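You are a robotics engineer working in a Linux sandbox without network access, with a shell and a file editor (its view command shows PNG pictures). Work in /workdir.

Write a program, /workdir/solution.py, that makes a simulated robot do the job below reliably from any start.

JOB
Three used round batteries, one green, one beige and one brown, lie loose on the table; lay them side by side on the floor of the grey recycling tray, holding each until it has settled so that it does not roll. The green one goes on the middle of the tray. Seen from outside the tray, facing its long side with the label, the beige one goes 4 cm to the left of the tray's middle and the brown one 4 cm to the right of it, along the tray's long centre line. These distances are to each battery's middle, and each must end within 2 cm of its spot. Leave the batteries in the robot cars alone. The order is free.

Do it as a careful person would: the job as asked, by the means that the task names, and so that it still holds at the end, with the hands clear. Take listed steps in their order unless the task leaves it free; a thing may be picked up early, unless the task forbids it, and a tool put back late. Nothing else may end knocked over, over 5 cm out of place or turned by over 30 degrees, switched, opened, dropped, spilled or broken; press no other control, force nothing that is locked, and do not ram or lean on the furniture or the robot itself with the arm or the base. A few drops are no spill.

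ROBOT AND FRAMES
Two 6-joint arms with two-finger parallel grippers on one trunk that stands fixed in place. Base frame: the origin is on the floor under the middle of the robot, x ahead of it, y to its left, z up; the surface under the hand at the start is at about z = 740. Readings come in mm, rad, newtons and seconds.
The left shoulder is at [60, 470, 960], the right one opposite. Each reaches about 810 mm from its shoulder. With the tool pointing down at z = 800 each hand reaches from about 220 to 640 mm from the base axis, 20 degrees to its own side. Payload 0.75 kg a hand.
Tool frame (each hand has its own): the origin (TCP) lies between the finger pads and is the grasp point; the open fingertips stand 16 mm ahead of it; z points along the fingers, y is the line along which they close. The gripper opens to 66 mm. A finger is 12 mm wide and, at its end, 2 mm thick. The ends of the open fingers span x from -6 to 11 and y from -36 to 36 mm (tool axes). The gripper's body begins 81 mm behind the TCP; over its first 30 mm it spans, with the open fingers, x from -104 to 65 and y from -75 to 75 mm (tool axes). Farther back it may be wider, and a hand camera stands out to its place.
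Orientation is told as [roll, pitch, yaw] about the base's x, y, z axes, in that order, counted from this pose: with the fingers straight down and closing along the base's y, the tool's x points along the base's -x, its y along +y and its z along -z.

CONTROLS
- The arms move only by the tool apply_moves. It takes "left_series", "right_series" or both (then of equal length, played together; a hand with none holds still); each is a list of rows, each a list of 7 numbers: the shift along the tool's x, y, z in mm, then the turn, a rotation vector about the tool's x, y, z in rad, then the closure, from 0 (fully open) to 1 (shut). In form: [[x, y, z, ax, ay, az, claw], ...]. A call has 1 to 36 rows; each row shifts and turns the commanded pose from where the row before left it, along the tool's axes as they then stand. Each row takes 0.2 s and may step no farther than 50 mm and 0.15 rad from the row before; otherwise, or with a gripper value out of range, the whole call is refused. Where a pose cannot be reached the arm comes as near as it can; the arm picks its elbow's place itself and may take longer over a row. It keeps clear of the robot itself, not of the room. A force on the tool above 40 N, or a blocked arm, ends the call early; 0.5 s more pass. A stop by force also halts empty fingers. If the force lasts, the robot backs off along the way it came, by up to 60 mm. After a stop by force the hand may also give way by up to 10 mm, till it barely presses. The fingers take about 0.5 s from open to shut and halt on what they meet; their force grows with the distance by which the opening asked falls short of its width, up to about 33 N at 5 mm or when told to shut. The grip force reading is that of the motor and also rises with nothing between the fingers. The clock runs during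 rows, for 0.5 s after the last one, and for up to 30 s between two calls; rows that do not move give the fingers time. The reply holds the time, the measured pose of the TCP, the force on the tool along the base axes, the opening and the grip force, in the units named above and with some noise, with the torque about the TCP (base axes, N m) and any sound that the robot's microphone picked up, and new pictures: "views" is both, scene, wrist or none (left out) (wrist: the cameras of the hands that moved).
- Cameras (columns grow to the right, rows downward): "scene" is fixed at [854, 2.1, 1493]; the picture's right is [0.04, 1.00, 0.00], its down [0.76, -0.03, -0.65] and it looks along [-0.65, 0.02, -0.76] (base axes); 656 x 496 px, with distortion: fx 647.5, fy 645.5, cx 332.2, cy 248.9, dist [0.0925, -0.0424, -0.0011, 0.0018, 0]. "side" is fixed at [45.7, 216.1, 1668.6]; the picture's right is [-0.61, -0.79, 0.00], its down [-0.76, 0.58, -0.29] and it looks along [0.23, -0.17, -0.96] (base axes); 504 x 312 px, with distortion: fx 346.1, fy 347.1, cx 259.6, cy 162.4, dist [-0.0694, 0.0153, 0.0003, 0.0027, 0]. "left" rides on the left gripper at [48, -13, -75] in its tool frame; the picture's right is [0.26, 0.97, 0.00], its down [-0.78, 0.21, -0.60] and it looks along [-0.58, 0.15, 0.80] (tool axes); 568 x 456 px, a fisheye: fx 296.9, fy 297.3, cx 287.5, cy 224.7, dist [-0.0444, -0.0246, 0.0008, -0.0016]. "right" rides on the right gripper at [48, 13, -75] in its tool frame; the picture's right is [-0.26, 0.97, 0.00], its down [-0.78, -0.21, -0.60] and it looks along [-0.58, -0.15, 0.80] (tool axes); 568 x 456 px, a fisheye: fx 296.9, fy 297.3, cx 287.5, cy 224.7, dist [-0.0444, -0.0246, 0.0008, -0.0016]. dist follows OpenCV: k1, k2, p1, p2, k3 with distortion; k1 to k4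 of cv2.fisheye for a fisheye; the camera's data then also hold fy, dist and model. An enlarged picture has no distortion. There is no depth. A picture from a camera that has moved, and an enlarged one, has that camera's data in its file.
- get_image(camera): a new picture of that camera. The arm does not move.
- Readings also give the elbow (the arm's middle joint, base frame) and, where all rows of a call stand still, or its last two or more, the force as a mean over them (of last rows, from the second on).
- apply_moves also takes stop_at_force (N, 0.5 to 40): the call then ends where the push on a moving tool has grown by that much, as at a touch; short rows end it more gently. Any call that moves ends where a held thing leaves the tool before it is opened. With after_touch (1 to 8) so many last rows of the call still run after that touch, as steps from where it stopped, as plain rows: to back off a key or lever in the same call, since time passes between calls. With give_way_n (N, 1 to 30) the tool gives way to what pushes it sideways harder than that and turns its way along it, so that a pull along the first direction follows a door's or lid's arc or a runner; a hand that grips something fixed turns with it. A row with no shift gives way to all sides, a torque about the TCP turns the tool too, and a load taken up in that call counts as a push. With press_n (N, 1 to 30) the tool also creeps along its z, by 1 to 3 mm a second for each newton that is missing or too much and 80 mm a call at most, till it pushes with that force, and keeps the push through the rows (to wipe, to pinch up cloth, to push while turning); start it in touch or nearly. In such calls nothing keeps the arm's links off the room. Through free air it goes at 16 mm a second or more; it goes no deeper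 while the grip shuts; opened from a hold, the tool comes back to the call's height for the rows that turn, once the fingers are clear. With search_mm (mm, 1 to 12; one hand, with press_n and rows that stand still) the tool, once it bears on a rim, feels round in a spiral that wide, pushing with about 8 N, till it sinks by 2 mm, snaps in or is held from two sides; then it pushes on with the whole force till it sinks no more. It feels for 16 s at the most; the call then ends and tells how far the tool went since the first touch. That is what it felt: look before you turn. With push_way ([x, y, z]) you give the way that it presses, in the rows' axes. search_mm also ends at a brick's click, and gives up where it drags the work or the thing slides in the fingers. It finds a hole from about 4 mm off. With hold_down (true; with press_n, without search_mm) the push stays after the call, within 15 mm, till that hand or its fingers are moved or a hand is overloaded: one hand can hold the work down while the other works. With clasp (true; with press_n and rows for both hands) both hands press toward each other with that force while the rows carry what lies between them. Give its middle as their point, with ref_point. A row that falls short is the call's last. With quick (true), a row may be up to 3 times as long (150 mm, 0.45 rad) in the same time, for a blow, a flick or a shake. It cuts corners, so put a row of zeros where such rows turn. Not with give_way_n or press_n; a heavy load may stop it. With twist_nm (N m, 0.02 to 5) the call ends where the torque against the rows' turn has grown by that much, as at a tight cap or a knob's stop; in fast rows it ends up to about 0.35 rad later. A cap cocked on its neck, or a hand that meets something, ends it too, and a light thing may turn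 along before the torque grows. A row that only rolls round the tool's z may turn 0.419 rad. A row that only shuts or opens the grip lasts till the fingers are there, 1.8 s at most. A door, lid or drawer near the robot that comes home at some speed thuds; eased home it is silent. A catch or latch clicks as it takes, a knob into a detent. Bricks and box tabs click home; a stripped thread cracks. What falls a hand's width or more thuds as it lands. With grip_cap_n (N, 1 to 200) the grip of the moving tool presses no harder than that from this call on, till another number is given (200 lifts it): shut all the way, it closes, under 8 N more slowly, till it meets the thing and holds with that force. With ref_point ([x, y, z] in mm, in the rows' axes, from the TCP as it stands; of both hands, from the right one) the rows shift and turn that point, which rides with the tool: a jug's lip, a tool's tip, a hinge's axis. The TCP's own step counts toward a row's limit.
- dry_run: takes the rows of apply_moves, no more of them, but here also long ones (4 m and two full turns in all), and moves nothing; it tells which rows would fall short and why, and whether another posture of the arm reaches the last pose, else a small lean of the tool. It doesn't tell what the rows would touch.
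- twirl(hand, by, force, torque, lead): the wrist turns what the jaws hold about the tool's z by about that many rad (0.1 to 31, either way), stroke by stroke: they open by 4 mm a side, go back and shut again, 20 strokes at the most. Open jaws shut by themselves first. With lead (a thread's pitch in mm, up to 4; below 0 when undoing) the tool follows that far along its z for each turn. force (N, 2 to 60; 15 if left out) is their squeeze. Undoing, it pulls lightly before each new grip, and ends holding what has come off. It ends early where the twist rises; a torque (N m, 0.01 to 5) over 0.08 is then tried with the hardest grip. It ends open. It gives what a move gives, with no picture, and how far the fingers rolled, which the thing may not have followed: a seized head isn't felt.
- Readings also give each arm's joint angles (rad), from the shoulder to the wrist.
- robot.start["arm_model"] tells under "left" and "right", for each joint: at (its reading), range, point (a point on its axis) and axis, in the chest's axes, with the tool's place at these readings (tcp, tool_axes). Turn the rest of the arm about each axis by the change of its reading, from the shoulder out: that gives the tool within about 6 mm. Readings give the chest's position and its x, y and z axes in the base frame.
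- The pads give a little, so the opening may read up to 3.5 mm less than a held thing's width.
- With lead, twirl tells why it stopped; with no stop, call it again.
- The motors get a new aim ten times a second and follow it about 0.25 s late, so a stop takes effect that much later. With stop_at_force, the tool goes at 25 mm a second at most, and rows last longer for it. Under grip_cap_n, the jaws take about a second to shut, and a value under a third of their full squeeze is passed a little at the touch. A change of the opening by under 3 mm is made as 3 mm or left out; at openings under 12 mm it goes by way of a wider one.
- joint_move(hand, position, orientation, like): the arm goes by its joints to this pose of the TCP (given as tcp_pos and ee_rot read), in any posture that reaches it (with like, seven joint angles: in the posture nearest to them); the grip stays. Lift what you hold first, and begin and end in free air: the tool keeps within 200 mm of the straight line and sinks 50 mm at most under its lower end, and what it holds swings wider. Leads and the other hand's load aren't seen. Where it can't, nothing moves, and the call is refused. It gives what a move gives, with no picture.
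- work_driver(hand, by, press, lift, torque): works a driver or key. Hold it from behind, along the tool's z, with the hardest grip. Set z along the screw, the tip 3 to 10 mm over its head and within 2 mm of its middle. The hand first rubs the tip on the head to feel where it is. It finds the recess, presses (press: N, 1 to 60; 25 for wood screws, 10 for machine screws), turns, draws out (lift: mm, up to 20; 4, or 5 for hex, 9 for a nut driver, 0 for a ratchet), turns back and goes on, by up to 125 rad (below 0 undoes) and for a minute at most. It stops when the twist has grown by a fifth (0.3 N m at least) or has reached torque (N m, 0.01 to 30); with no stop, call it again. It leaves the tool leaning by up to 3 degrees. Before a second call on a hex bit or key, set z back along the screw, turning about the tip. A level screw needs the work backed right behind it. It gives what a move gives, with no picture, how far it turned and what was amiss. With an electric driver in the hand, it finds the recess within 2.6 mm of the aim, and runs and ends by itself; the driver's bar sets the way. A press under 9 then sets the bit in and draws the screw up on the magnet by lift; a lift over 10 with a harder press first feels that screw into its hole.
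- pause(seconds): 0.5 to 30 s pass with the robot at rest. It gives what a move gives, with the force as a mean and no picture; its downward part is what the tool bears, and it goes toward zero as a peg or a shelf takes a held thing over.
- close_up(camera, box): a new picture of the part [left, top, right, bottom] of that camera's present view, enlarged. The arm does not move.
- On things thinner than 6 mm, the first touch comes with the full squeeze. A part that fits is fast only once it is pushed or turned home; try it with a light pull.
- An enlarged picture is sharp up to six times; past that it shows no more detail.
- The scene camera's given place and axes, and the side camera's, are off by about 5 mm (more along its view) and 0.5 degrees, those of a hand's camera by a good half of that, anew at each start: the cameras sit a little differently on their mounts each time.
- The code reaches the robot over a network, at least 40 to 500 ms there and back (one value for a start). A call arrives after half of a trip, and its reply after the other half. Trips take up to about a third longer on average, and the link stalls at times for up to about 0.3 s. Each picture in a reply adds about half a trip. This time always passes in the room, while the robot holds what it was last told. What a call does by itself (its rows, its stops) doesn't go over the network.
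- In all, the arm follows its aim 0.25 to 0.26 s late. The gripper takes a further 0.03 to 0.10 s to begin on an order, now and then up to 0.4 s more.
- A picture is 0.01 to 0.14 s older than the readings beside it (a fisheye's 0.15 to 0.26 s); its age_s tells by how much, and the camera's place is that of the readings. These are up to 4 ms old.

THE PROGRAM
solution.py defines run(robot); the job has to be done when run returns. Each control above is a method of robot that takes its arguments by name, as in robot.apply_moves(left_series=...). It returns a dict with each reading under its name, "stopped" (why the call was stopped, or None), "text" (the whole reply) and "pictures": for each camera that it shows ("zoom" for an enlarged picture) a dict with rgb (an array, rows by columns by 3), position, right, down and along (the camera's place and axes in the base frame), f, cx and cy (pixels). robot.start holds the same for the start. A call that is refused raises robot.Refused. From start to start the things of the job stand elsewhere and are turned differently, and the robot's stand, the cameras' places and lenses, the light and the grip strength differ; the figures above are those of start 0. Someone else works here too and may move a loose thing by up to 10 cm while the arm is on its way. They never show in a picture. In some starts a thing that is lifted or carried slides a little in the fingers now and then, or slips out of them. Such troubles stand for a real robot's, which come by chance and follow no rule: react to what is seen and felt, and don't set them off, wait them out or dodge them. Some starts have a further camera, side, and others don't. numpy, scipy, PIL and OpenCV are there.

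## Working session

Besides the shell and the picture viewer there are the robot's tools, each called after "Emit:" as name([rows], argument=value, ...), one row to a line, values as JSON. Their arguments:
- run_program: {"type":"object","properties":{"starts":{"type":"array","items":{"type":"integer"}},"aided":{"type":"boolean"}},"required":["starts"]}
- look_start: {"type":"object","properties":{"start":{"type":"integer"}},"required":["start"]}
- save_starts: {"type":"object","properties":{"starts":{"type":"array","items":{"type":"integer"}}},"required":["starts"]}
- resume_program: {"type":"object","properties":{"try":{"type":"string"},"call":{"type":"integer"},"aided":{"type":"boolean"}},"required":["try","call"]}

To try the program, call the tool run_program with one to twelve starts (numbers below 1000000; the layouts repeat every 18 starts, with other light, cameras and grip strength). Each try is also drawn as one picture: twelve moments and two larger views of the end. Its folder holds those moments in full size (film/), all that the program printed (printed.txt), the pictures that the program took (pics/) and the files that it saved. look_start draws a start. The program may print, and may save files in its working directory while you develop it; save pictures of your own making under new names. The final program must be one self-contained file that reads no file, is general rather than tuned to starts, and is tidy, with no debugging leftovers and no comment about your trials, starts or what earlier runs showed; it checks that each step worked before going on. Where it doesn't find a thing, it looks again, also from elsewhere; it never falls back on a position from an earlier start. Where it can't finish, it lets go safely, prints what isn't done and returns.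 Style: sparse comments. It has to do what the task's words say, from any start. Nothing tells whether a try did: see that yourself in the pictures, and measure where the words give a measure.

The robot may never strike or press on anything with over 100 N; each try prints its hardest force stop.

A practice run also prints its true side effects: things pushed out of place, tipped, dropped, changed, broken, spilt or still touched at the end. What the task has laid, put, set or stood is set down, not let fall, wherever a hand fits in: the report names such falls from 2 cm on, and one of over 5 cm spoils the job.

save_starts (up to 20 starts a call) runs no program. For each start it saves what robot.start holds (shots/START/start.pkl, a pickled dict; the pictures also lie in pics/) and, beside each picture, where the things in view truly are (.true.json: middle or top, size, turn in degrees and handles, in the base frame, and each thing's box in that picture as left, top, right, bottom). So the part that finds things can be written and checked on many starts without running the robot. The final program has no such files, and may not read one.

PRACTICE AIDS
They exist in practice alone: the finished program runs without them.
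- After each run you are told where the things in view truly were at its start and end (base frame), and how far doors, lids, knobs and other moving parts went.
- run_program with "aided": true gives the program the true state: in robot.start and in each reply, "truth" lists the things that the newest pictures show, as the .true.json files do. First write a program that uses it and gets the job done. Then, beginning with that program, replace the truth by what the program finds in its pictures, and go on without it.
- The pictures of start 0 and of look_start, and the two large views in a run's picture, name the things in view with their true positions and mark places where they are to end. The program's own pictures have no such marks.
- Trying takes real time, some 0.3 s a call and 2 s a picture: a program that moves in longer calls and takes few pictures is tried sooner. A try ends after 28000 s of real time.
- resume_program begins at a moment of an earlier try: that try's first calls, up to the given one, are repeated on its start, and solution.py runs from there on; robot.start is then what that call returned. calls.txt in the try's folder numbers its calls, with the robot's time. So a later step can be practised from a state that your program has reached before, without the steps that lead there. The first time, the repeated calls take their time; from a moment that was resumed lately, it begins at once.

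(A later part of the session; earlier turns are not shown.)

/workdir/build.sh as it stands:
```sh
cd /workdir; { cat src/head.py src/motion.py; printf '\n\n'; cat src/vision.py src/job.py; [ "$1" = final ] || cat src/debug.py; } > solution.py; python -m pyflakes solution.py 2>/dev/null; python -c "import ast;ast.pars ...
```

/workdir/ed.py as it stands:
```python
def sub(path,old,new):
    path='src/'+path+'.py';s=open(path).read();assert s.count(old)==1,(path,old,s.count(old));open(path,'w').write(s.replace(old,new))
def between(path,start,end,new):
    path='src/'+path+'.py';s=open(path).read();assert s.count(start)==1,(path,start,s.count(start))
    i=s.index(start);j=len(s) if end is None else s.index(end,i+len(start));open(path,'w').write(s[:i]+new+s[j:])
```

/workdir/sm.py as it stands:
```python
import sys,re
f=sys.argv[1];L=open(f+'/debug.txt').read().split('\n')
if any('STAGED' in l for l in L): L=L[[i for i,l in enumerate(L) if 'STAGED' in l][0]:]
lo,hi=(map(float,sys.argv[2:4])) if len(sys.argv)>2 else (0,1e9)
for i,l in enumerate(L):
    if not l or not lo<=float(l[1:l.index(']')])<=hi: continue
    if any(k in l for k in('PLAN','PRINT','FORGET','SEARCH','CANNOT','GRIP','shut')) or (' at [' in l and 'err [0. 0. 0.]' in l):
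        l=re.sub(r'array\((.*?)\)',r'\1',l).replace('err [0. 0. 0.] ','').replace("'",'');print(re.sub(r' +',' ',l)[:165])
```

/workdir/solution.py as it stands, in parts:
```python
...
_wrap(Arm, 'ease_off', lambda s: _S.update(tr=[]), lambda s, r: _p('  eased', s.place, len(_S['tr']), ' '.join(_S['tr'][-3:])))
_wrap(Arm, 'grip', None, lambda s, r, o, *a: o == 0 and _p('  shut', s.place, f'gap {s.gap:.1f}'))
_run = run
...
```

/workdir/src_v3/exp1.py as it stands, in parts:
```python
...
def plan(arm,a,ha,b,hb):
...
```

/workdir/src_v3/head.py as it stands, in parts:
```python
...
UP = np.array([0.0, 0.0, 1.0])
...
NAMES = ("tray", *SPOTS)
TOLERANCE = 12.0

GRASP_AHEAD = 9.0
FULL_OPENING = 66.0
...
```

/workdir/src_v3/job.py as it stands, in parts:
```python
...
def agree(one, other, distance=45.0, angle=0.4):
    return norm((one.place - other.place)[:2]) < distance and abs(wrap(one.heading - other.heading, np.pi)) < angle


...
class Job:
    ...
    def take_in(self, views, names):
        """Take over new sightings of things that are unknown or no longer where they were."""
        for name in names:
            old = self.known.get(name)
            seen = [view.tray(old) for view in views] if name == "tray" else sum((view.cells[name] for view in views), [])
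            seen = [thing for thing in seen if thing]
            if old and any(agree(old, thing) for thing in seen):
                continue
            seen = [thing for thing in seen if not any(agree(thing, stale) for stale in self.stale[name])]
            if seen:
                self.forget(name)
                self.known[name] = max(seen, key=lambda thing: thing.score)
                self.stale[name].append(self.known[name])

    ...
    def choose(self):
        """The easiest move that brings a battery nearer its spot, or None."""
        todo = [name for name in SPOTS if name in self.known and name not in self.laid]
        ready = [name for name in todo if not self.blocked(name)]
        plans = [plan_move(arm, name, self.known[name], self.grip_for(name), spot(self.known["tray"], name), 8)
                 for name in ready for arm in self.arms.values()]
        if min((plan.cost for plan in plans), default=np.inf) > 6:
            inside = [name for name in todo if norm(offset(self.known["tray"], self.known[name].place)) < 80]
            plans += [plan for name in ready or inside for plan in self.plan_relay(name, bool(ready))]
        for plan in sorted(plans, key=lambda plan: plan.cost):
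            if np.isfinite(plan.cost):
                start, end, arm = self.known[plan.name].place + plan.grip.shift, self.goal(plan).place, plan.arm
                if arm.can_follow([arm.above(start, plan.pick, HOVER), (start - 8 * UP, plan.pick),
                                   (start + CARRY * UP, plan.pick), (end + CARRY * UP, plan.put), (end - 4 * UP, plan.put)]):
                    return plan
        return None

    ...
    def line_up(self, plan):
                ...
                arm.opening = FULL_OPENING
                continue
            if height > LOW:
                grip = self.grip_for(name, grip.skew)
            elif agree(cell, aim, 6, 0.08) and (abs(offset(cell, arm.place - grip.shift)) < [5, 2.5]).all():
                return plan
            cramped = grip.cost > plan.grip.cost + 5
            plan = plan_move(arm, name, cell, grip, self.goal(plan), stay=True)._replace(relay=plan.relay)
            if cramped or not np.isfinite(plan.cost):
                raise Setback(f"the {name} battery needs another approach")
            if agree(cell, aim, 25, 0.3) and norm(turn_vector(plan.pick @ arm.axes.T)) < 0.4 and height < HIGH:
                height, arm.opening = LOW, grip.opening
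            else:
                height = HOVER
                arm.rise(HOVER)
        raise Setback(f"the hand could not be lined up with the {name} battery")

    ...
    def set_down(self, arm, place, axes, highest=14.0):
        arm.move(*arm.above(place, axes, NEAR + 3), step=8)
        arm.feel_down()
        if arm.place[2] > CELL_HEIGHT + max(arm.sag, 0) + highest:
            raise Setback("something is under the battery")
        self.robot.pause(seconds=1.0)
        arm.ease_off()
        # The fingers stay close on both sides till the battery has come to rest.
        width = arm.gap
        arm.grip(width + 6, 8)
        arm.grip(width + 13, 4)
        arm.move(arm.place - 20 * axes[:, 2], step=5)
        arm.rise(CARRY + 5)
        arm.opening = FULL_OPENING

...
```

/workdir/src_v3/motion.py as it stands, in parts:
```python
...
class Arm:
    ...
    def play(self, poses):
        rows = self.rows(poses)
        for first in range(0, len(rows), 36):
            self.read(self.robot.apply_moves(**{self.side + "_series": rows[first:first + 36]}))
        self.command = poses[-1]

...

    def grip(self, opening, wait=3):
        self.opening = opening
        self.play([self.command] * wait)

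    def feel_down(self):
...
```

```bash
cd /workdir; python - <<'E'
from ed import *
sub('job','''            seen = [thing for thing in seen if thing]
''','''            seen = [thing for thing in seen if thing and (not old or agree(old, thing, 150, np.pi))]
''')
E
python sm.py runs/021_start116; grep -n -B14 -A6 "did not close" runs/021_start116/debug.txt | cut -c1-220
```

```text
[22] PLAN (beige, left, 3.9, 0, [ 0.1, 12. ], -90, [ 0., -0.], -85, None, 0.0, [0., 0.], 34, 0.0)
[30] GRIP 0.0 [0. 0.] 34 0.0 room 9.7
[49] #7 at [242.5 236. 749.7] gap 34 sag -2.5 {beige: [240.3 236.2] 79d s0.95 off[ 0.2 -2.2]} 
[51] shut [242.9 235.7 749.9] gap 12.9
[92] PLAN (brown, left, 5.3, -21, [-21. , -3.1], -90, [-20.9, 1.6], -94, None, 0.0, [0., 0.], 34, 0.0)
[118] GRIP 0.0 [0. 0.] 34 0.0 room 9.0
[138] #24 at [ 291. -136.7 758.8] gap 34 sag 4.3 {brown: [ 291.9 -137.6] -179d s0.86 off[ 0.9 -1. ]} {beige}
[140] shut [ 291.3 -138.6 762.7] gap 0.0
[141] PRINT Setback: the fingers did not close on the brown battery
[150] PLAN (green, right, 5.0, 0, [0.2, 3. ], 87, [ 0., -0.], 90, [282. -24.] 90d s1.00, 0.0, [0., 0.], 34, 0.0)
[162] GRIP 0.0 [0. 0.] 34 0.0 room 28.8
[182] #31 at [ 266.5 -182.9 749.5] gap 34 sag -0.6 {green: [ 266.8 -182.4] 89d s0.74 off[-0.5 0.3]} {beige}
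[184] shut [ 267.3 -182.5 749.9] gap 12.9
[226] PLAN (green, left, 0.0, 0, [ 0., -0.], -89, [ 0., -0.], -94, None, 0.0, [0., 0.], 34, 0.0)
[237] GRIP 0.0 [0. 0.] 34 0.0 room 92.7
[264] #40 at [278.8 -25.2 746.4] gap 34 sag -2.8 {green: [279.6 -27.7] 82d s0.76 off[2.4 1.2], brown: [ 271.2 -151.2] -178d s0.98 off[ -11.5 -125.7]} {beige}
[267] shut [279.6 -26.8 746.8] gap 12.9
[312] PLAN (brown, right, 10.6, 0, [ 0., -0.], 91, [ 0., -0.], 90, [282. -24.] 90d s1.00, 1.57, [0., 0.], 63, 6.0)
[324] GRIP 1.57 [0. 0.] 63 6.0 room 241.6
[342] #50 at [ 295.4 -147.3 749.1] gap 63 sag 0.0 {brown: [ 293.8 -147.9] -173d s0.57 off[-1.6 -0.4]} {beige, green}
[344] shut [ 295.8 -147. 749.7] gap 49.0
[390] PLAN (brown, left, 0.1, 0, [ 0., -0.], 0, [ 0., -0.], -95, None, 0.0, [0., 0.], 34, 0.0)
[401] GRIP 0.0 [0. 0.] 34 0.0 room 119.7
[429] #59 at [275.2 -30.7 747.3] gap 34 sag -2.0 {brown: [274.5 -30.1] 172d s0.92 off[-0.7 0.4]} {beige, green}
[431] shut [275.3 -31.4 748.5] gap 12.9
[480] PRINT All three batteries are laid.
26-[99]   #15 at [337.9 -86.8 818.3] err [-0.6  1.1 -2.7] gap 66 sag 0.0 {'brown': '[ 343.2 -110.9] 82d s0.91 off[23.2  8.5]'} {'beige'}
27-[103]   #16 at [ 341.7 -110.6  775.5] err [-1.5  0.3 -3.5] gap 34 sag 0.0 {} {'beige'}
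28-[103]   #17 at [ 341.7 -110.6  775.5] err [-1.5  0.3 -3.5] gap 34 sag 0.0 {} {'beige'}
29-[108]   #18 at [340.3 -92.  819.1] err [-1.1  0.1 -0.8] gap 66 sag 0.0 {'brown': '[ 291.2 -127.4] 180d s0.62 off[-49.  -35.5]'} {'beige'}
30-[108]   #19 at [340.3 -92.  819.1] err [-1.1  0.1 -0.8] gap 66 sag 0.0 {'brown': '[ 291.5 -127.3] 178d s0.64 off[-47.7 -36.6]'} {'beige'}
31-[114]   #20 at [ 281.1 -114.2  818.1] err [-1.4  1.4 -3.4] gap 66 sag 0.0 {'green': '[ 257.  -178.6] 79d s0.48 off[ 67.8 -11.6]', 'brown': '[ 289.3 -140. ] -180d s0.97 off[  8.2 -25.9]'} {'beige'}
32-[114]   #21 at [ 281.1 -114.2  818.1] err [-1.4  1.4 -3.4] gap 66 sag 0.0 {'green': '[ 257.1 -178.9] 80d s0.50 off[ 68.1 -11.9]', 'brown': '[ 289.4 -140. ] -180d s0.97 off[  8.2 -25.9]'} {'beige'}
33-[118]   #22 at [ 288.1 -138.6  775.5] err [-1.3  1.3 -3.5] gap 34 sag 0.0 {'brown': '[ 291.8 -139.8] -178d s0.54 off[ 3.7 -1.3]'} {'beige'}
34-[118]   #23 at [ 288.1 -138.6  775.5] err [-1.3  1.3 -3.5] gap 34 sag 0.0 {'brown': '[ 291.5 -139.7] -179d s0.57 off[ 3.4 -1.1]'} {'beige'}
35-[118]   GRIP 0.0 [0. 0.] 34 0.0 room 9.0
36-[134]   touch [ 291.8 -140.2  755.3] gap 33.8 11 63.9/4 64.0/5 63.9/4 63.9/4 63.8/4
37-[138]   eased [ 291.  -136.7  758.8] 3 63.3/-7 64.3/-6 67.4/-6
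38-[138]   #24 at [ 291.  -136.7  758.8] err [0. 0. 0.] gap 34 sag 4.3 {'brown': '[ 291.9 -137.6] -179d s0.86 off[ 0.9 -1. ]'} {'beige'}
39-[140]   shut [ 291.3 -138.6  762.7] gap 0.0
40:[141] PRINT Setback: the fingers did not close on the brown battery
41-[150] survey {'tray': '[342.5 157.9] -4d s0.86', 'green': '[ 266.7 -181.2] 87d s0.82', 'brown': '[ 291.9 -137.6] -179d s0.86', 'beige': '[306.9 163.4] 84d s0.94'} {'beige'}
42-[150] PLAN ('green', 'right', 5.0, 0, array([0.2, 3. ]), 87, array([ 0., -0.]), 90, '[282. -24.] 90d s1.00', 0.0, array([0., 0.]), 34, 0.0)
43-[158]   #27 at [ 270.5 -181.8  824.4] err [ 1.4 -0.5  0.5] gap 66 sag 0.0 {'green': '[ 265.4 -181.4] 89d s0.93 off[-0.3 -5. ]', 'brown': '[ 294.  -148.1] -173d s0.89 off[27.5 30.6]'} {'beige'}
44-[158]   #28 at [ 270.5 -181.8  824.4] err [ 1.4 -0.5  0.5] gap 66 sag 0.0 {'green': '[ 265.4 -181.5] 89d s0.93 off[-0.2 -5.1]', 'brown': '[ 294.1 -148.1] -173d s0.90 off[27.6 30.6]'} {'beige'}
45-[162]   #29 at [ 266.4 -181.   779. ] err [1.  0.6 0. ] gap 34 sag 0.0 {'green': '[ 266.3 -181.8] 89d s0.93 off[ 0.9 -0.2]'} {'beige'}
46-[162]   #30 at [ 266.4 -181.   779. ] err [1.  0.6 0. ] gap 34 sag 0.0 {'green': '[ 266.2 -181.8] 89d s0.93 off[ 0.8 -0.2]'} {'beige'}
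```

```bash
cd /workdir; python - <<'E'
from ed import *
sub('motion','''    def grip(self, opening, wait=3):
        self.opening = opening
        self.play([self.command] * wait)
''','''    def grip(self, opening, wait=3, rise=0.0):
        self.opening = opening
        self.play([(self.command[0] + rise * UP, self.command[1])] * wait)
''')
sub('job','arm.grip(width + 13, 4)','arm.grip(width + 13, 4, rise=10 * abs(axes[2, 1]))')
sub('job','''            if cramped or not np.isfinite(plan.cost):
''','''            if cramped or plan.cost >= (np.inf if agree(cell, aim) else EASY):
''')
sub('job','default=np.inf) > 6:','default=np.inf) > EASY:')
sub('head','''TOLERANCE = 12.0
''','''TOLERANCE = 12.0
EASY = 6.0  # the cost above which other ways to move a battery are weighed
''')
E
sh build.sh
```

```text
(no output)
```

Emit:
run_program(starts=[118,136,131,123,128,126])

```text
start 118: the program crashed; ended at 83 s after 52 calls; force stops 0; side effects: none; picture: runs/022_start118/film.png
truly, at the start (base frame, mm): rechargeable battery middle [298.0, -141.0, 747.0], turned -90.0 degrees; grey recycling tray floor top [272.0, 65.0, 742.0], turned -177.0 degrees; alkaline battery middle [319.0, 337.0, 747.0], turned -90.0 degrees; alkaline battery middle [251.0, -70.0, 747.0], turned -90.0 degrees; grey recycling tray middle [272.0, 65.0, 751.0], turned -177.0 degrees; empty tape core middle [421.0, -105.0, 749.0], turned -90.0 degrees; marker pen middle [416.0, 310.0, 749.0], turned -70.0 degrees; pliers middle [413.0, 130.0, 748.0], turned -98.0 degrees; insulating tape middle [476.0, -40.0, 749.0], turned -90.0 degrees; tester plunger middle [461.0, -173.0, 759.0], slid to -0.0 (shut 0.0, open 8.0); battery tester middle [461.0, -215.0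, 753.0], turned -90.0 degrees; cross screwdriver middle [411.0, 480.0, 755.0], turned -78.0 degrees
truly, at the end (base frame, mm): rechargeable battery middle [298.0, -141.0, 747.0], turned -90.0 degrees; grey recycling tray floor top [272.0, 65.0, 742.0], turned -177.0 degrees; alkaline battery middle [309.0, 65.0, 751.0], turned -84.0 degrees; alkaline battery middle [251.0, -70.0, 747.0], turned -90.0 degrees; grey recycling tray middle [272.0, 65.0, 751.0], turned -177.0 degrees; pliers middle [413.0, 130.0, 748.0], turned -98.0 degrees; insulating tape middle [476.0, -40.0, 749.0], turned -90.0 degrees; empty tape core middle [421.0, -105.0, 749.0], turned -90.0 degrees; sponge middle [385.0, -590.0, 756.0]; blue battery tray middle [505.0, -400.0, 751.0], turned -90.0 degrees; marker pen middle [416.0, 310.0, 749.0], turned -70.0 degrees; tester plunger middle [461.0, -173.0, 759.0], slid to -0.0 (shut 0.0, open 8.0); battery tester middle [461.0, -215.0, 753.0], turned -90.0 degrees; sprung charger contact middle [499.0, -637.0, 760.0], slid to -0.0 (shut 0.0, open 3.0); charger lid middle [524.0, -655.0, 772.0], turned to -0.0 degrees (shut 0.0, open 105.0); battery charger middle [520.0, -655.0, 754.0], turned -90.0 degrees
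truly, parts that move: tester plunger slides from 0 (shut) to 8 (open) mm: -0 at the start, -0 to -0 on the way, -0 at the end; kitchen scale tare button slides from 0 (shut) to 2 (open) mm: -0 at the start, -0 to -0 on the way, -0 at the end; charger lid turns from 0 (shut) to 105 (open) degrees: -0 at the start, -0 to -0 on the way, -0 at the end; test wheel turns from 0 (shut) to 360 (open) degrees: -0 at the start, -0 to -0 on the way, -0 at the end; sprung charger contact slides from 0 (shut) to 3 (open) mm: -0 at the start, -0 to -0 on the way, -0 at the end
Traceback (most recent call last):
  File "solution.py", line 1032, in run
    try: _run(robot)
         ~~~~^^^^^^^
  File "solution.py", line 972, in run
    if not job.advance():
           ~~~~~~~~~~~^^
  File "solution.py", line 959, in advance
    self.transfer(plan)
    ~~~~~~~~~~~~~^^^^^^
  File "solution.py", line 922, in transfer
    self.set_down(plan.arm, place, axes)
    ~~~~~~~~~~~~~^^^^^^^^^^^^^^^^^^^^^^^
  File "solution.py", line 913, in set_down
    arm.grip(width + 13, 4, rise=10 * abs(axes[2, 1]))
    ~~~~~~~~^^^^^^^^^^^^^^^^^^^^^^^^^^^^^^^^^^^^^^^^^^
  File "solution.py", line 998, in g
    if after: after(self, r, *a, **k)
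              ~~~~~^^^^^^^^^^^^^^^^^^
TypeError: <lambda>() got an unexpected keyword argument 'rise'

start 136: the program crashed; ended at 104 s after 73 calls; force stops 0; side effects: none; picture: runs/022_start136/film.png
truly, at the start (base frame, mm): rechargeable battery middle [298.0, -141.0, 747.0], turned -90.0 degrees; grey recycling tray floor top [272.0, 65.0, 742.0], turned -177.0 degrees; alkaline battery middle [319.0, 337.0, 747.0], turned -90.0 degrees; alkaline battery middle [251.0, -70.0, 747.0], turned -90.0 degrees; grey recycling tray middle [272.0, 65.0, 751.0], turned -177.0 degrees; empty tape core middle [421.0, -105.0, 749.0], turned -90.0 degrees; insulating tape middle [476.0, -40.0, 749.0], turned -90.0 degrees; tester plunger middle [461.0, -173.0, 759.0], slid to -0.0 (shut 0.0, open 8.0); battery tester middle [461.0, -215.0, 753.0], turned -90.0 degrees; marker pen middle [416.0, 310.0, 749.0], turned -70.0 degrees; pliers middle [413.0, 130.0, 748.0], turned -98.0 degrees; cross screwdriver middle [411.0, 480.0, 755.0], turned -78.0 degrees; blue battery tray middle [505.0, -400.0, 751.0], turned -90.0 degrees
truly, at the end (base frame, mm): rechargeable battery middle [298.0, -141.0, 747.0], turned -90.0 degrees; grey recycling tray floor top [272.0, 65.0, 742.0], turned -177.0 degrees; alkaline battery middle [313.0, 65.0, 751.0], turned -87.0 degrees; alkaline battery middle [251.0, -70.0, 747.0], turned -90.0 degrees; grey recycling tray middle [272.0, 65.0, 751.0], turned -177.0 degrees; pliers middle [413.0, 130.0, 748.0], turned -98.0 degrees; insulating tape middle [476.0, -40.0, 749.0], turned -90.0 degrees; empty tape core middle [421.0, -105.0, 749.0], turned -90.0 degrees; sponge middle [385.0, -590.0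, 756.0]; marker pen middle [416.0, 310.0, 749.0], turned -70.0 degrees; blue battery tray middle [505.0, -400.0, 751.0], turned -90.0 degrees; tester plunger middle [461.0, -173.0, 759.0], slid to -0.0 (shut 0.0, open 8.0); battery tester middle [461.0, -215.0, 753.0], turned -90.0 degrees; sprung charger contact middle [499.0, -637.0, 760.0], slid to -0.0 (shut 0.0, open 3.0); charger lid middle [524.0, -655.0, 772.0], turned to -0.0 degrees (shut 0.0, open 105.0); battery charger middle [520.0, -655.0, 754.0], turned -90.0 degrees
truly, parts that move: tester plunger slides from 0 (shut) to 8 (open) mm: -0 at the start, -0 to -0 on the way, -0 at the end; kitchen scale tare button slides from 0 (shut) to 2 (open) mm: -0 at the start, -0 to -0 on the way, -0 at the end; test wheel turns from 0 (shut) to 360 (open) degrees: -0 at the start, -0 to -0 on the way, -0 at the end; charger lid turns from 0 (shut) to 105 (open) degrees: -0 at the start, -0 to -0 on the way, -0 at the end; sprung charger contact slides from 0 (shut) to 3 (open) mm: -0 at the start, -0 to -0 on the way, -0 at the end
Traceback (most recent call last):
  File "solution.py", line 1032, in run
    try: _run(robot)
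         ~~~~^^^^^^^
  File "solution.py", line 972, in run
    if not job.advance():
           ~~~~~~~~~~~^^
  File "solution.py", line 959, in advance
    self.transfer(plan)
    ~~~~~~~~~~~~~^^^^^^
  File "solution.py", line 922, in transfer
    self.set_down(plan.arm, place, axes)
    ~~~~~~~~~~~~~^^^^^^^^^^^^^^^^^^^^^^^
  File "solution.py", line 913, in set_down
    arm.grip(width + 13, 4, rise=10 * abs(axes[2, 1]))
    ~~~~~~~~^^^^^^^^^^^^^^^^^^^^^^^^^^^^^^^^^^^^^^^^^^
  File "solution.py", line 998, in g
    if after: after(self, r, *a, **k)
              ~~~~~^^^^^^^^^^^^^^^^^^
TypeError: <lambda>() got an unexpected keyword argument 'rise'

start 131: the program crashed; ended at 88 s after 56 calls; force stops 0; side effects: none; picture: runs/022_start131/film.png
truly, at the start (base frame, mm): rechargeable battery middle [419.0, -114.0, 747.0], turned -90.0 degrees; grey recycling tray floor top [348.0, 19.0, 742.0], turned -9.0 degrees; alkaline battery middle [313.0, 357.0, 747.0], turned -90.0 degrees; alkaline battery middle [371.0, -202.0, 747.0], turned -90.0 degrees; empty tape core middle [489.0, -155.0, 749.0], turned -90.0 degrees; tester plunger middle [529.0, -223.0, 759.0], slid to -0.0 (shut 0.0, open 8.0); insulating tape middle [544.0, -90.0, 749.0], turned -90.0 degrees; grey recycling tray middle [348.0, 19.0, 751.0], turned -9.0 degrees; battery tester middle [529.0, -265.0, 753.0], turned -90.0 degrees; marker pen middle [484.0, 260.0, 749.0], turned -70.0 degrees; pliers middle [481.0, 80.0, 748.0], turned -98.0 degrees; cross screwdriver middle [479.0, 430.0, 755.0], turned -78.0 degrees; blue battery tray middle [605.0, -450.0, 751.0], turned -90.0 degrees
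truly, at the end (base frame, mm): rechargeable battery middle [419.0, -114.0, 747.0], turned -90.0 degrees; grey recycling tray floor top [348.0, 19.0, 742.0], turned -9.0 degrees; alkaline battery middle [314.0, 26.0, 751.0], turned -100.0 degrees; alkaline battery middle [371.0, -202.0, 747.0], turned -90.0 degrees; grey recycling tray middle [348.0, 19.0, 751.0], turned -9.0 degrees; pliers middle [481.0, 80.0, 748.0], turned -98.0 degrees; empty tape core middle [489.0, -155.0, 749.0], turned -90.0 degrees; insulating tape middle [544.0, -90.0, 749.0], turned -90.0 degrees; marker pen middle [484.0, 260.0, 749.0], turned -70.0 degrees; sponge middle [485.0, -640.0, 756.0]; battery tester middle [529.0, -265.0, 753.0], turned -90.0 degrees; tester plunger middle [529.0, -223.0, 759.0], slid to -0.0 (shut 0.0, open 8.0); blue battery tray middle [605.0, -450.0, 751.0], turned -90.0 degrees; sprung charger contact middle [599.0, -687.0, 760.0], slid to -0.0 (shut 0.0, open 3.0); charger lid middle [624.0, -705.0, 772.0], turned to -0.0 degrees (shut 0.0, open 105.0); cross screwdriver middle [479.0, 430.0, 755.0], turned -78.0 degrees
truly, parts that move: tester plunger slides from 0 (shut) to 8 (open) mm: -0 at the start, -0 to -0 on the way, -0 at the end; kitchen scale tare button slides from 0 (shut) to 2 (open) mm: -0 at the start, -0 to -0 on the way, -0 at the end; charger lid turns from 0 (shut) to 105 (open) degrees: -0 at the start, -0 to -0 on the way, -0 at the end; sprung charger contact slides from 0 (shut) to 3 (open) mm: -0 at the start, -0 to -0 on the way, -0 at the end
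Traceback (most recent call last):
  File "solution.py", line 1032, in run
    try: _run(robot)
         ~~~~^^^^^^^
  File "solution.py", line 972, in run
    if not job.advance():
           ~~~~~~~~~~~^^
  File "solution.py", line 959, in advance
    self.transfer(plan)
    ~~~~~~~~~~~~~^^^^^^
  File "solution.py", line 922, in transfer
    self.set_down(plan.arm, place, axes)
    ~~~~~~~~~~~~~^^^^^^^^^^^^^^^^^^^^^^^
  File "solution.py", line 913, in set_down
    arm.grip(width + 13, 4, rise=10 * abs(axes[2, 1]))
    ~~~~~~~~^^^^^^^^^^^^^^^^^^^^^^^^^^^^^^^^^^^^^^^^^^
  File "solution.py", line 998, in g
    if after: after(self, r, *a, **k)
              ~~~~~^^^^^^^^^^^^^^^^^^
TypeError: <lambda>() got an unexpected keyword argument 'rise'

start 123: the program crashed; ended at 112 s after 60 calls; force stops 0; side effects: none; picture: runs/022_start123/film.png
truly, at the start (base frame, mm): rechargeable battery middle [343.0, -57.0, 747.0], turned -90.0 degrees; grey recycling tray floor top [308.0, 139.0, 742.0], turned -163.0 degrees; alkaline battery middle [361.0, 387.0, 747.0], turned -90.0 degrees; alkaline battery middle [386.0, -36.0, 747.0], turned -90.0 degrees; marker pen middle [479.0, 310.0, 749.0], turned -70.0 degrees; cross screwdriver middle [474.0, 480.0, 755.0], turned -78.0 degrees; grey recycling tray middle [308.0, 139.0, 751.0], turned -163.0 degrees; empty tape core middle [484.0, -105.0, 749.0], turned -90.0 degrees; insulating tape middle [539.0, -40.0, 749.0], turned -90.0 degrees; tester plunger middle [524.0, -173.0, 759.0], slid to -0.0 (shut 0.0, open 8.0); pliers middle [476.0, 130.0, 748.0], turned -98.0 degrees; battery tester middle [524.0, -215.0, 753.0], turned -90.0 degrees; computer power plug middle [751.0,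 362.0, 744.0], turned -54.0 degrees; jumper wire middle [796.0, 411.0, 774.0]; jumper wire middle [821.0, 376.0, 810.0]; jumper wire middle [836.0, 395.0, 802.0]
truly, at the end (base frame, mm): rechargeable battery middle [343.0, -57.0, 747.0], turned -90.0 degrees; grey recycling tray floor top [308.0, 139.0, 742.0], turned -163.0 degrees; alkaline battery middle [347.0, 150.0, 751.0], turned -74.0 degrees; alkaline battery middle [386.0, -36.0, 747.0], turned -90.0 degrees; grey recycling tray middle [308.0, 139.0, 751.0], turned -163.0 degrees; pliers middle [476.0, 130.0, 748.0], turned -98.0 degrees; marker pen middle [479.0, 310.0, 749.0], turned -70.0 degrees; sponge middle [435.0, -590.0, 756.0]; insulating tape middle [539.0, -40.0, 749.0], turned -90.0 degrees; empty tape core middle [484.0, -105.0, 749.0], turned -90.0 degrees; blue battery tray middle [555.0, -400.0, 751.0], turned -90.0 degrees; battery tester middle [524.0, -215.0, 753.0], turned -90.0 degrees; sprung charger contact middle [549.0, -637.0, 760.0], slid to -0.0 (shut 0.0, open 3.0); cross screwdriver middle [474.0, 480.0, 755.0], turned -78.0 degrees; tester plunger middle [524.0, -173.0, 759.0], slid to -0.0 (shut 0.0, open 8.0); charger lid middle [574.0, -655.0, 772.0], turned to -0.0 degrees (shut 0.0, open 105.0)
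truly, parts that move: tester plunger slides from 0 (shut) to 8 (open) mm: -0 at the start, -0 to -0 on the way, -0 at the end; kitchen scale tare button slides from 0 (shut) to 2 (open) mm: -0 at the start, -0 to -0 on the way, -0 at the end; charger lid turns from 0 (shut) to 105 (open) degrees: -0 at the start, -0 to -0 on the way, -0 at the end; sprung charger contact slides from 0 (shut) to 3 (open) mm: -0 at the start, -0 to -0 on the way, -0 at the end
Traceback (most recent call last):
  File "solution.py", line 1032, in run
    try: _run(robot)
         ~~~~^^^^^^^
  File "solution.py", line 972, in run
    if not job.advance():
           ~~~~~~~~~~~^^
  File "solution.py", line 959, in advance
    self.transfer(plan)
    ~~~~~~~~~~~~~^^^^^^
  File "solution.py", line 922, in transfer
    self.set_down(plan.arm, place, axes)
    ~~~~~~~~~~~~~^^^^^^^^^^^^^^^^^^^^^^^
  File "solution.py", line 913, in set_down
    arm.grip(width + 13, 4, rise=10 * abs(axes[2, 1]))
    ~~~~~~~~^^^^^^^^^^^^^^^^^^^^^^^^^^^^^^^^^^^^^^^^^^
  File "solution.py", line 998, in g
    if after: after(self, r, *a, **k)
              ~~~~~^^^^^^^^^^^^^^^^^^
TypeError: <lambda>() got an unexpected keyword argument 'rise'

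start 128: the program crashed; ended at 82 s after 54 calls; force stops 0; side effects: none; picture: runs/022_start128/film.png
truly, at the start (base frame, mm): rechargeable battery middle [290.0, -167.0, 747.0], turned -90.0 degrees; grey recycling tray floor top [290.0, 31.0, 742.0], turned -105.0 degrees; alkaline battery middle [339.0, 169.0, 747.0], turned -90.0 degrees; alkaline battery middle [343.0, -218.0, 747.0], turned -90.0 degrees; empty tape core middle [431.0, -205.0, 749.0], turned -90.0 degrees; tester plunger middle [471.0, -273.0, 759.0], slid to -0.0 (shut 0.0, open 8.0); grey recycling tray middle [290.0, 31.0, 751.0], turned -105.0 degrees; pliers middle [423.0, 30.0, 748.0], turned -98.0 degrees; battery tester middle [471.0, -315.0, 753.0], turned -90.0 degrees; insulating tape middle [486.0, -140.0, 749.0], turned -90.0 degrees; marker pen middle [426.0, 210.0, 749.0], turned -70.0 degrees; cross screwdriver middle [421.0, 380.0, 755.0], turned -77.0 degrees; blue battery tray middle [555.0, -500.0, 751.0], turned -90.0 degrees; test wheel middle [705.0, -426.0, 790.0], turned to -0.0 degrees (shut 0.0, open 360.0); motor test rig middle [725.0, -400.0, 770.0], turned -90.0 degrees; drive wheel middle [781.0, -189.0, 773.0], turned to -0.0 degrees (shut 0.0, open 360.0)
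truly, at the end (base frame, mm): rechargeable battery middle [290.0, -167.0, 747.0], turned -90.0 degrees; grey recycling tray floor top [290.0, 31.0, 742.0], turned -105.0 degrees; alkaline battery middle [295.0, 73.0, 751.0], turned -16.0 degrees; alkaline battery middle [343.0, -218.0, 747.0], turned -90.0 degrees; grey recycling tray middle [290.0, 31.0, 751.0], turned -105.0 degrees; pliers middle [423.0, 30.0, 748.0], turned -98.0 degrees; marker pen middle [426.0, 210.0, 749.0], turned -70.0 degrees; battery tester middle [471.0, -315.0, 753.0], turned -90.0 degrees; tester plunger middle [471.0, -273.0, 759.0], slid to -0.0 (shut 0.0, open 8.0); insulating tape middle [486.0, -140.0, 749.0], turned -90.0 degrees; blue battery tray middle [555.0, -500.0, 751.0], turned -90.0 degrees; empty tape core middle [431.0, -205.0, 749.0], turned -90.0 degrees; sponge middle [435.0, -690.0, 756.0]; cross screwdriver middle [421.0, 380.0, 755.0], turned -77.0 degrees; test wheel middle [705.0, -426.0, 790.0], turned to -0.0 degrees (shut 0.0, open 360.0); sprung charger contact middle [549.0, -737.0, 760.0], slid to -0.0 (shut 0.0, open 3.0)
truly, parts that move: tester plunger slides from 0 (shut) to 8 (open) mm: -0 at the start, -0 to -0 on the way, -0 at the end; test wheel turns from 0 (shut) to 360 (open) degrees: -0 at the start, -0 to -0 on the way, -0 at the end; drive wheel turns from 0 (shut) to 360 (open) degrees: -0 at the start, -0 to -0 on the way, -0 at the end; kitchen scale tare button slides from 0 (shut) to 2 (open) mm: -0 at the start, -0 to -0 on the way, -0 at the end; sprung charger contact slides from 0 (shut) to 3 (open) mm: -0 at the start, -0 to -0 on the way, -0 at the end
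Traceback (most recent call last):
  File "solution.py", line 1032, in run
    try: _run(robot)
         ~~~~^^^^^^^
  File "solution.py", line 972, in run
    if not job.advance():
           ~~~~~~~~~~~^^
  File "solution.py", line 959, in advance
    self.transfer(plan)
    ~~~~~~~~~~~~~^^^^^^
  File "solution.py", line 922, in transfer
    self.set_down(plan.arm, place, axes)
    ~~~~~~~~~~~~~^^^^^^^^^^^^^^^^^^^^^^^
  File "solution.py", line 913, in set_down
    arm.grip(width + 13, 4, rise=10 * abs(axes[2, 1]))
    ~~~~~~~~^^^^^^^^^^^^^^^^^^^^^^^^^^^^^^^^^^^^^^^^^^
  File "solution.py", line 998, in g
    if after: after(self, r, *a, **k)
              ~~~~~^^^^^^^^^^^^^^^^^^
TypeError: <lambda>() got an unexpected keyword argument 'rise'

start 126: the program crashed; ended at 91 s after 51 calls; force stops 0; side effects: none; picture: runs/022_start126/film.png
truly, at the start (base frame, mm): rechargeable battery middle [395.0, -143.0, 747.0], turned -90.0 degrees; grey recycling tray floor top [369.0, 47.0, 742.0], turned 64.0 degrees; alkaline battery middle [301.0, 274.0, 747.0], turned -90.0 degrees; alkaline battery middle [513.0, -189.0, 747.0], turned -90.0 degrees; grey recycling tray middle [369.0, 47.0, 751.0], turned 64.0 degrees; pliers middle [577.0, 137.0, 748.0], turned -98.0 degrees; marker pen middle [580.0, 317.0, 749.0], turned -70.0 degrees; empty tape core middle [585.0, -98.0, 749.0], turned -90.0 degrees; tester plunger middle [625.0, -166.0, 759.0], slid to -0.0 (shut 0.0, open 8.0); battery tester middle [625.0, -208.0, 753.0], turned -90.0 degrees; insulating tape middle [640.0, -33.0, 749.0], turned -90.0 degrees; blue battery tray middle [605.0, -450.0, 751.0], turned -90.0 degrees; cross screwdriver middle [575.0, 487.0,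 755.0], turned -78.0 degrees
truly, at the end (base frame, mm): rechargeable battery middle [395.0, -143.0, 747.0], turned -90.0 degrees; grey recycling tray floor top [369.0, 47.0, 742.0], turned 64.0 degrees; alkaline battery middle [352.0, 10.0, 751.0], turned -24.0 degrees; alkaline battery middle [513.0, -189.0, 747.0], turned -90.0 degrees; grey recycling tray middle [369.0, 47.0, 751.0], turned 64.0 degrees; pliers middle [577.0, 137.0, 748.0], turned -98.0 degrees; empty tape core middle [585.0, -98.0, 749.0], turned -90.0 degrees; insulating tape middle [640.0, -33.0, 749.0], turned -90.0 degrees; sponge middle [485.0, -640.0, 756.0]; tester plunger middle [625.0, -166.0, 759.0], slid to -0.0 (shut 0.0, open 8.0); blue battery tray middle [605.0, -450.0, 751.0], turned -90.0 degrees; battery tester middle [625.0, -208.0, 753.0], turned -90.0 degrees; marker pen middle [580.0, 317.0, 749.0], turned -70.0 degrees; sprung charger contact middle [599.0, -687.0, 760.0], slid to -0.0 (shut 0.0, open 3.0); charger lid middle [624.0, -705.0, 772.0], turned to -0.0 degrees (shut 0.0, open 105.0); battery charger middle [620.0, -705.0, 754.0], turned -90.0 degrees
truly, parts that move: tester plunger slides from 0 (shut) to 8 (open) mm: -0 at the start, -0 to -0 on the way, -0 at the end; kitchen scale tare button slides from 0 (shut) to 2 (open) mm: -0 at the start, -0 to -0 on the way, -0 at the end; charger lid turns from 0 (shut) to 105 (open) degrees: -0 at the start, -0 to -0 on the way, -0 at the end; sprung charger contact slides from 0 (shut) to 3 (open) mm: -0 at the start, -0 to -0 on the way, -0 at the end
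Traceback (most recent call last):
  File "solution.py", line 1032, in run
    try: _run(robot)
         ~~~~^^^^^^^
  File "solution.py", line 972, in run
    if not job.advance():
           ~~~~~~~~~~~^^
  File "solution.py", line 959, in advance
    self.transfer(plan)
    ~~~~~~~~~~~~~^^^^^^
  File "solution.py", line 922, in transfer
    self.set_down(plan.arm, place, axes)
    ~~~~~~~~~~~~~^^^^^^^^^^^^^^^^^^^^^^^
  File "solution.py", line 913, in set_down
    arm.grip(width + 13, 4, rise=10 * abs(axes[2, 1]))
    ~~~~~~~~^^^^^^^^^^^^^^^^^^^^^^^^^^^^^^^^^^^^^^^^^^
  File "solution.py", line 998, in g
    if after: after(self, r, *a, **k)
              ~~~~~^^^^^^^^^^^^^^^^^^
TypeError: <lambda>() got an unexpected keyword argument 'rise'
```

```bash
cd /workdir; python - <<'E'
from ed import *
sub('debug',"lambda s, r, o, *a: o == 0","lambda s, r, o, *a, **k: o == 0")
E
sh build.sh; python -m pyflakes solution.py 2>/dev/null | head
```

```text
(no output)
```

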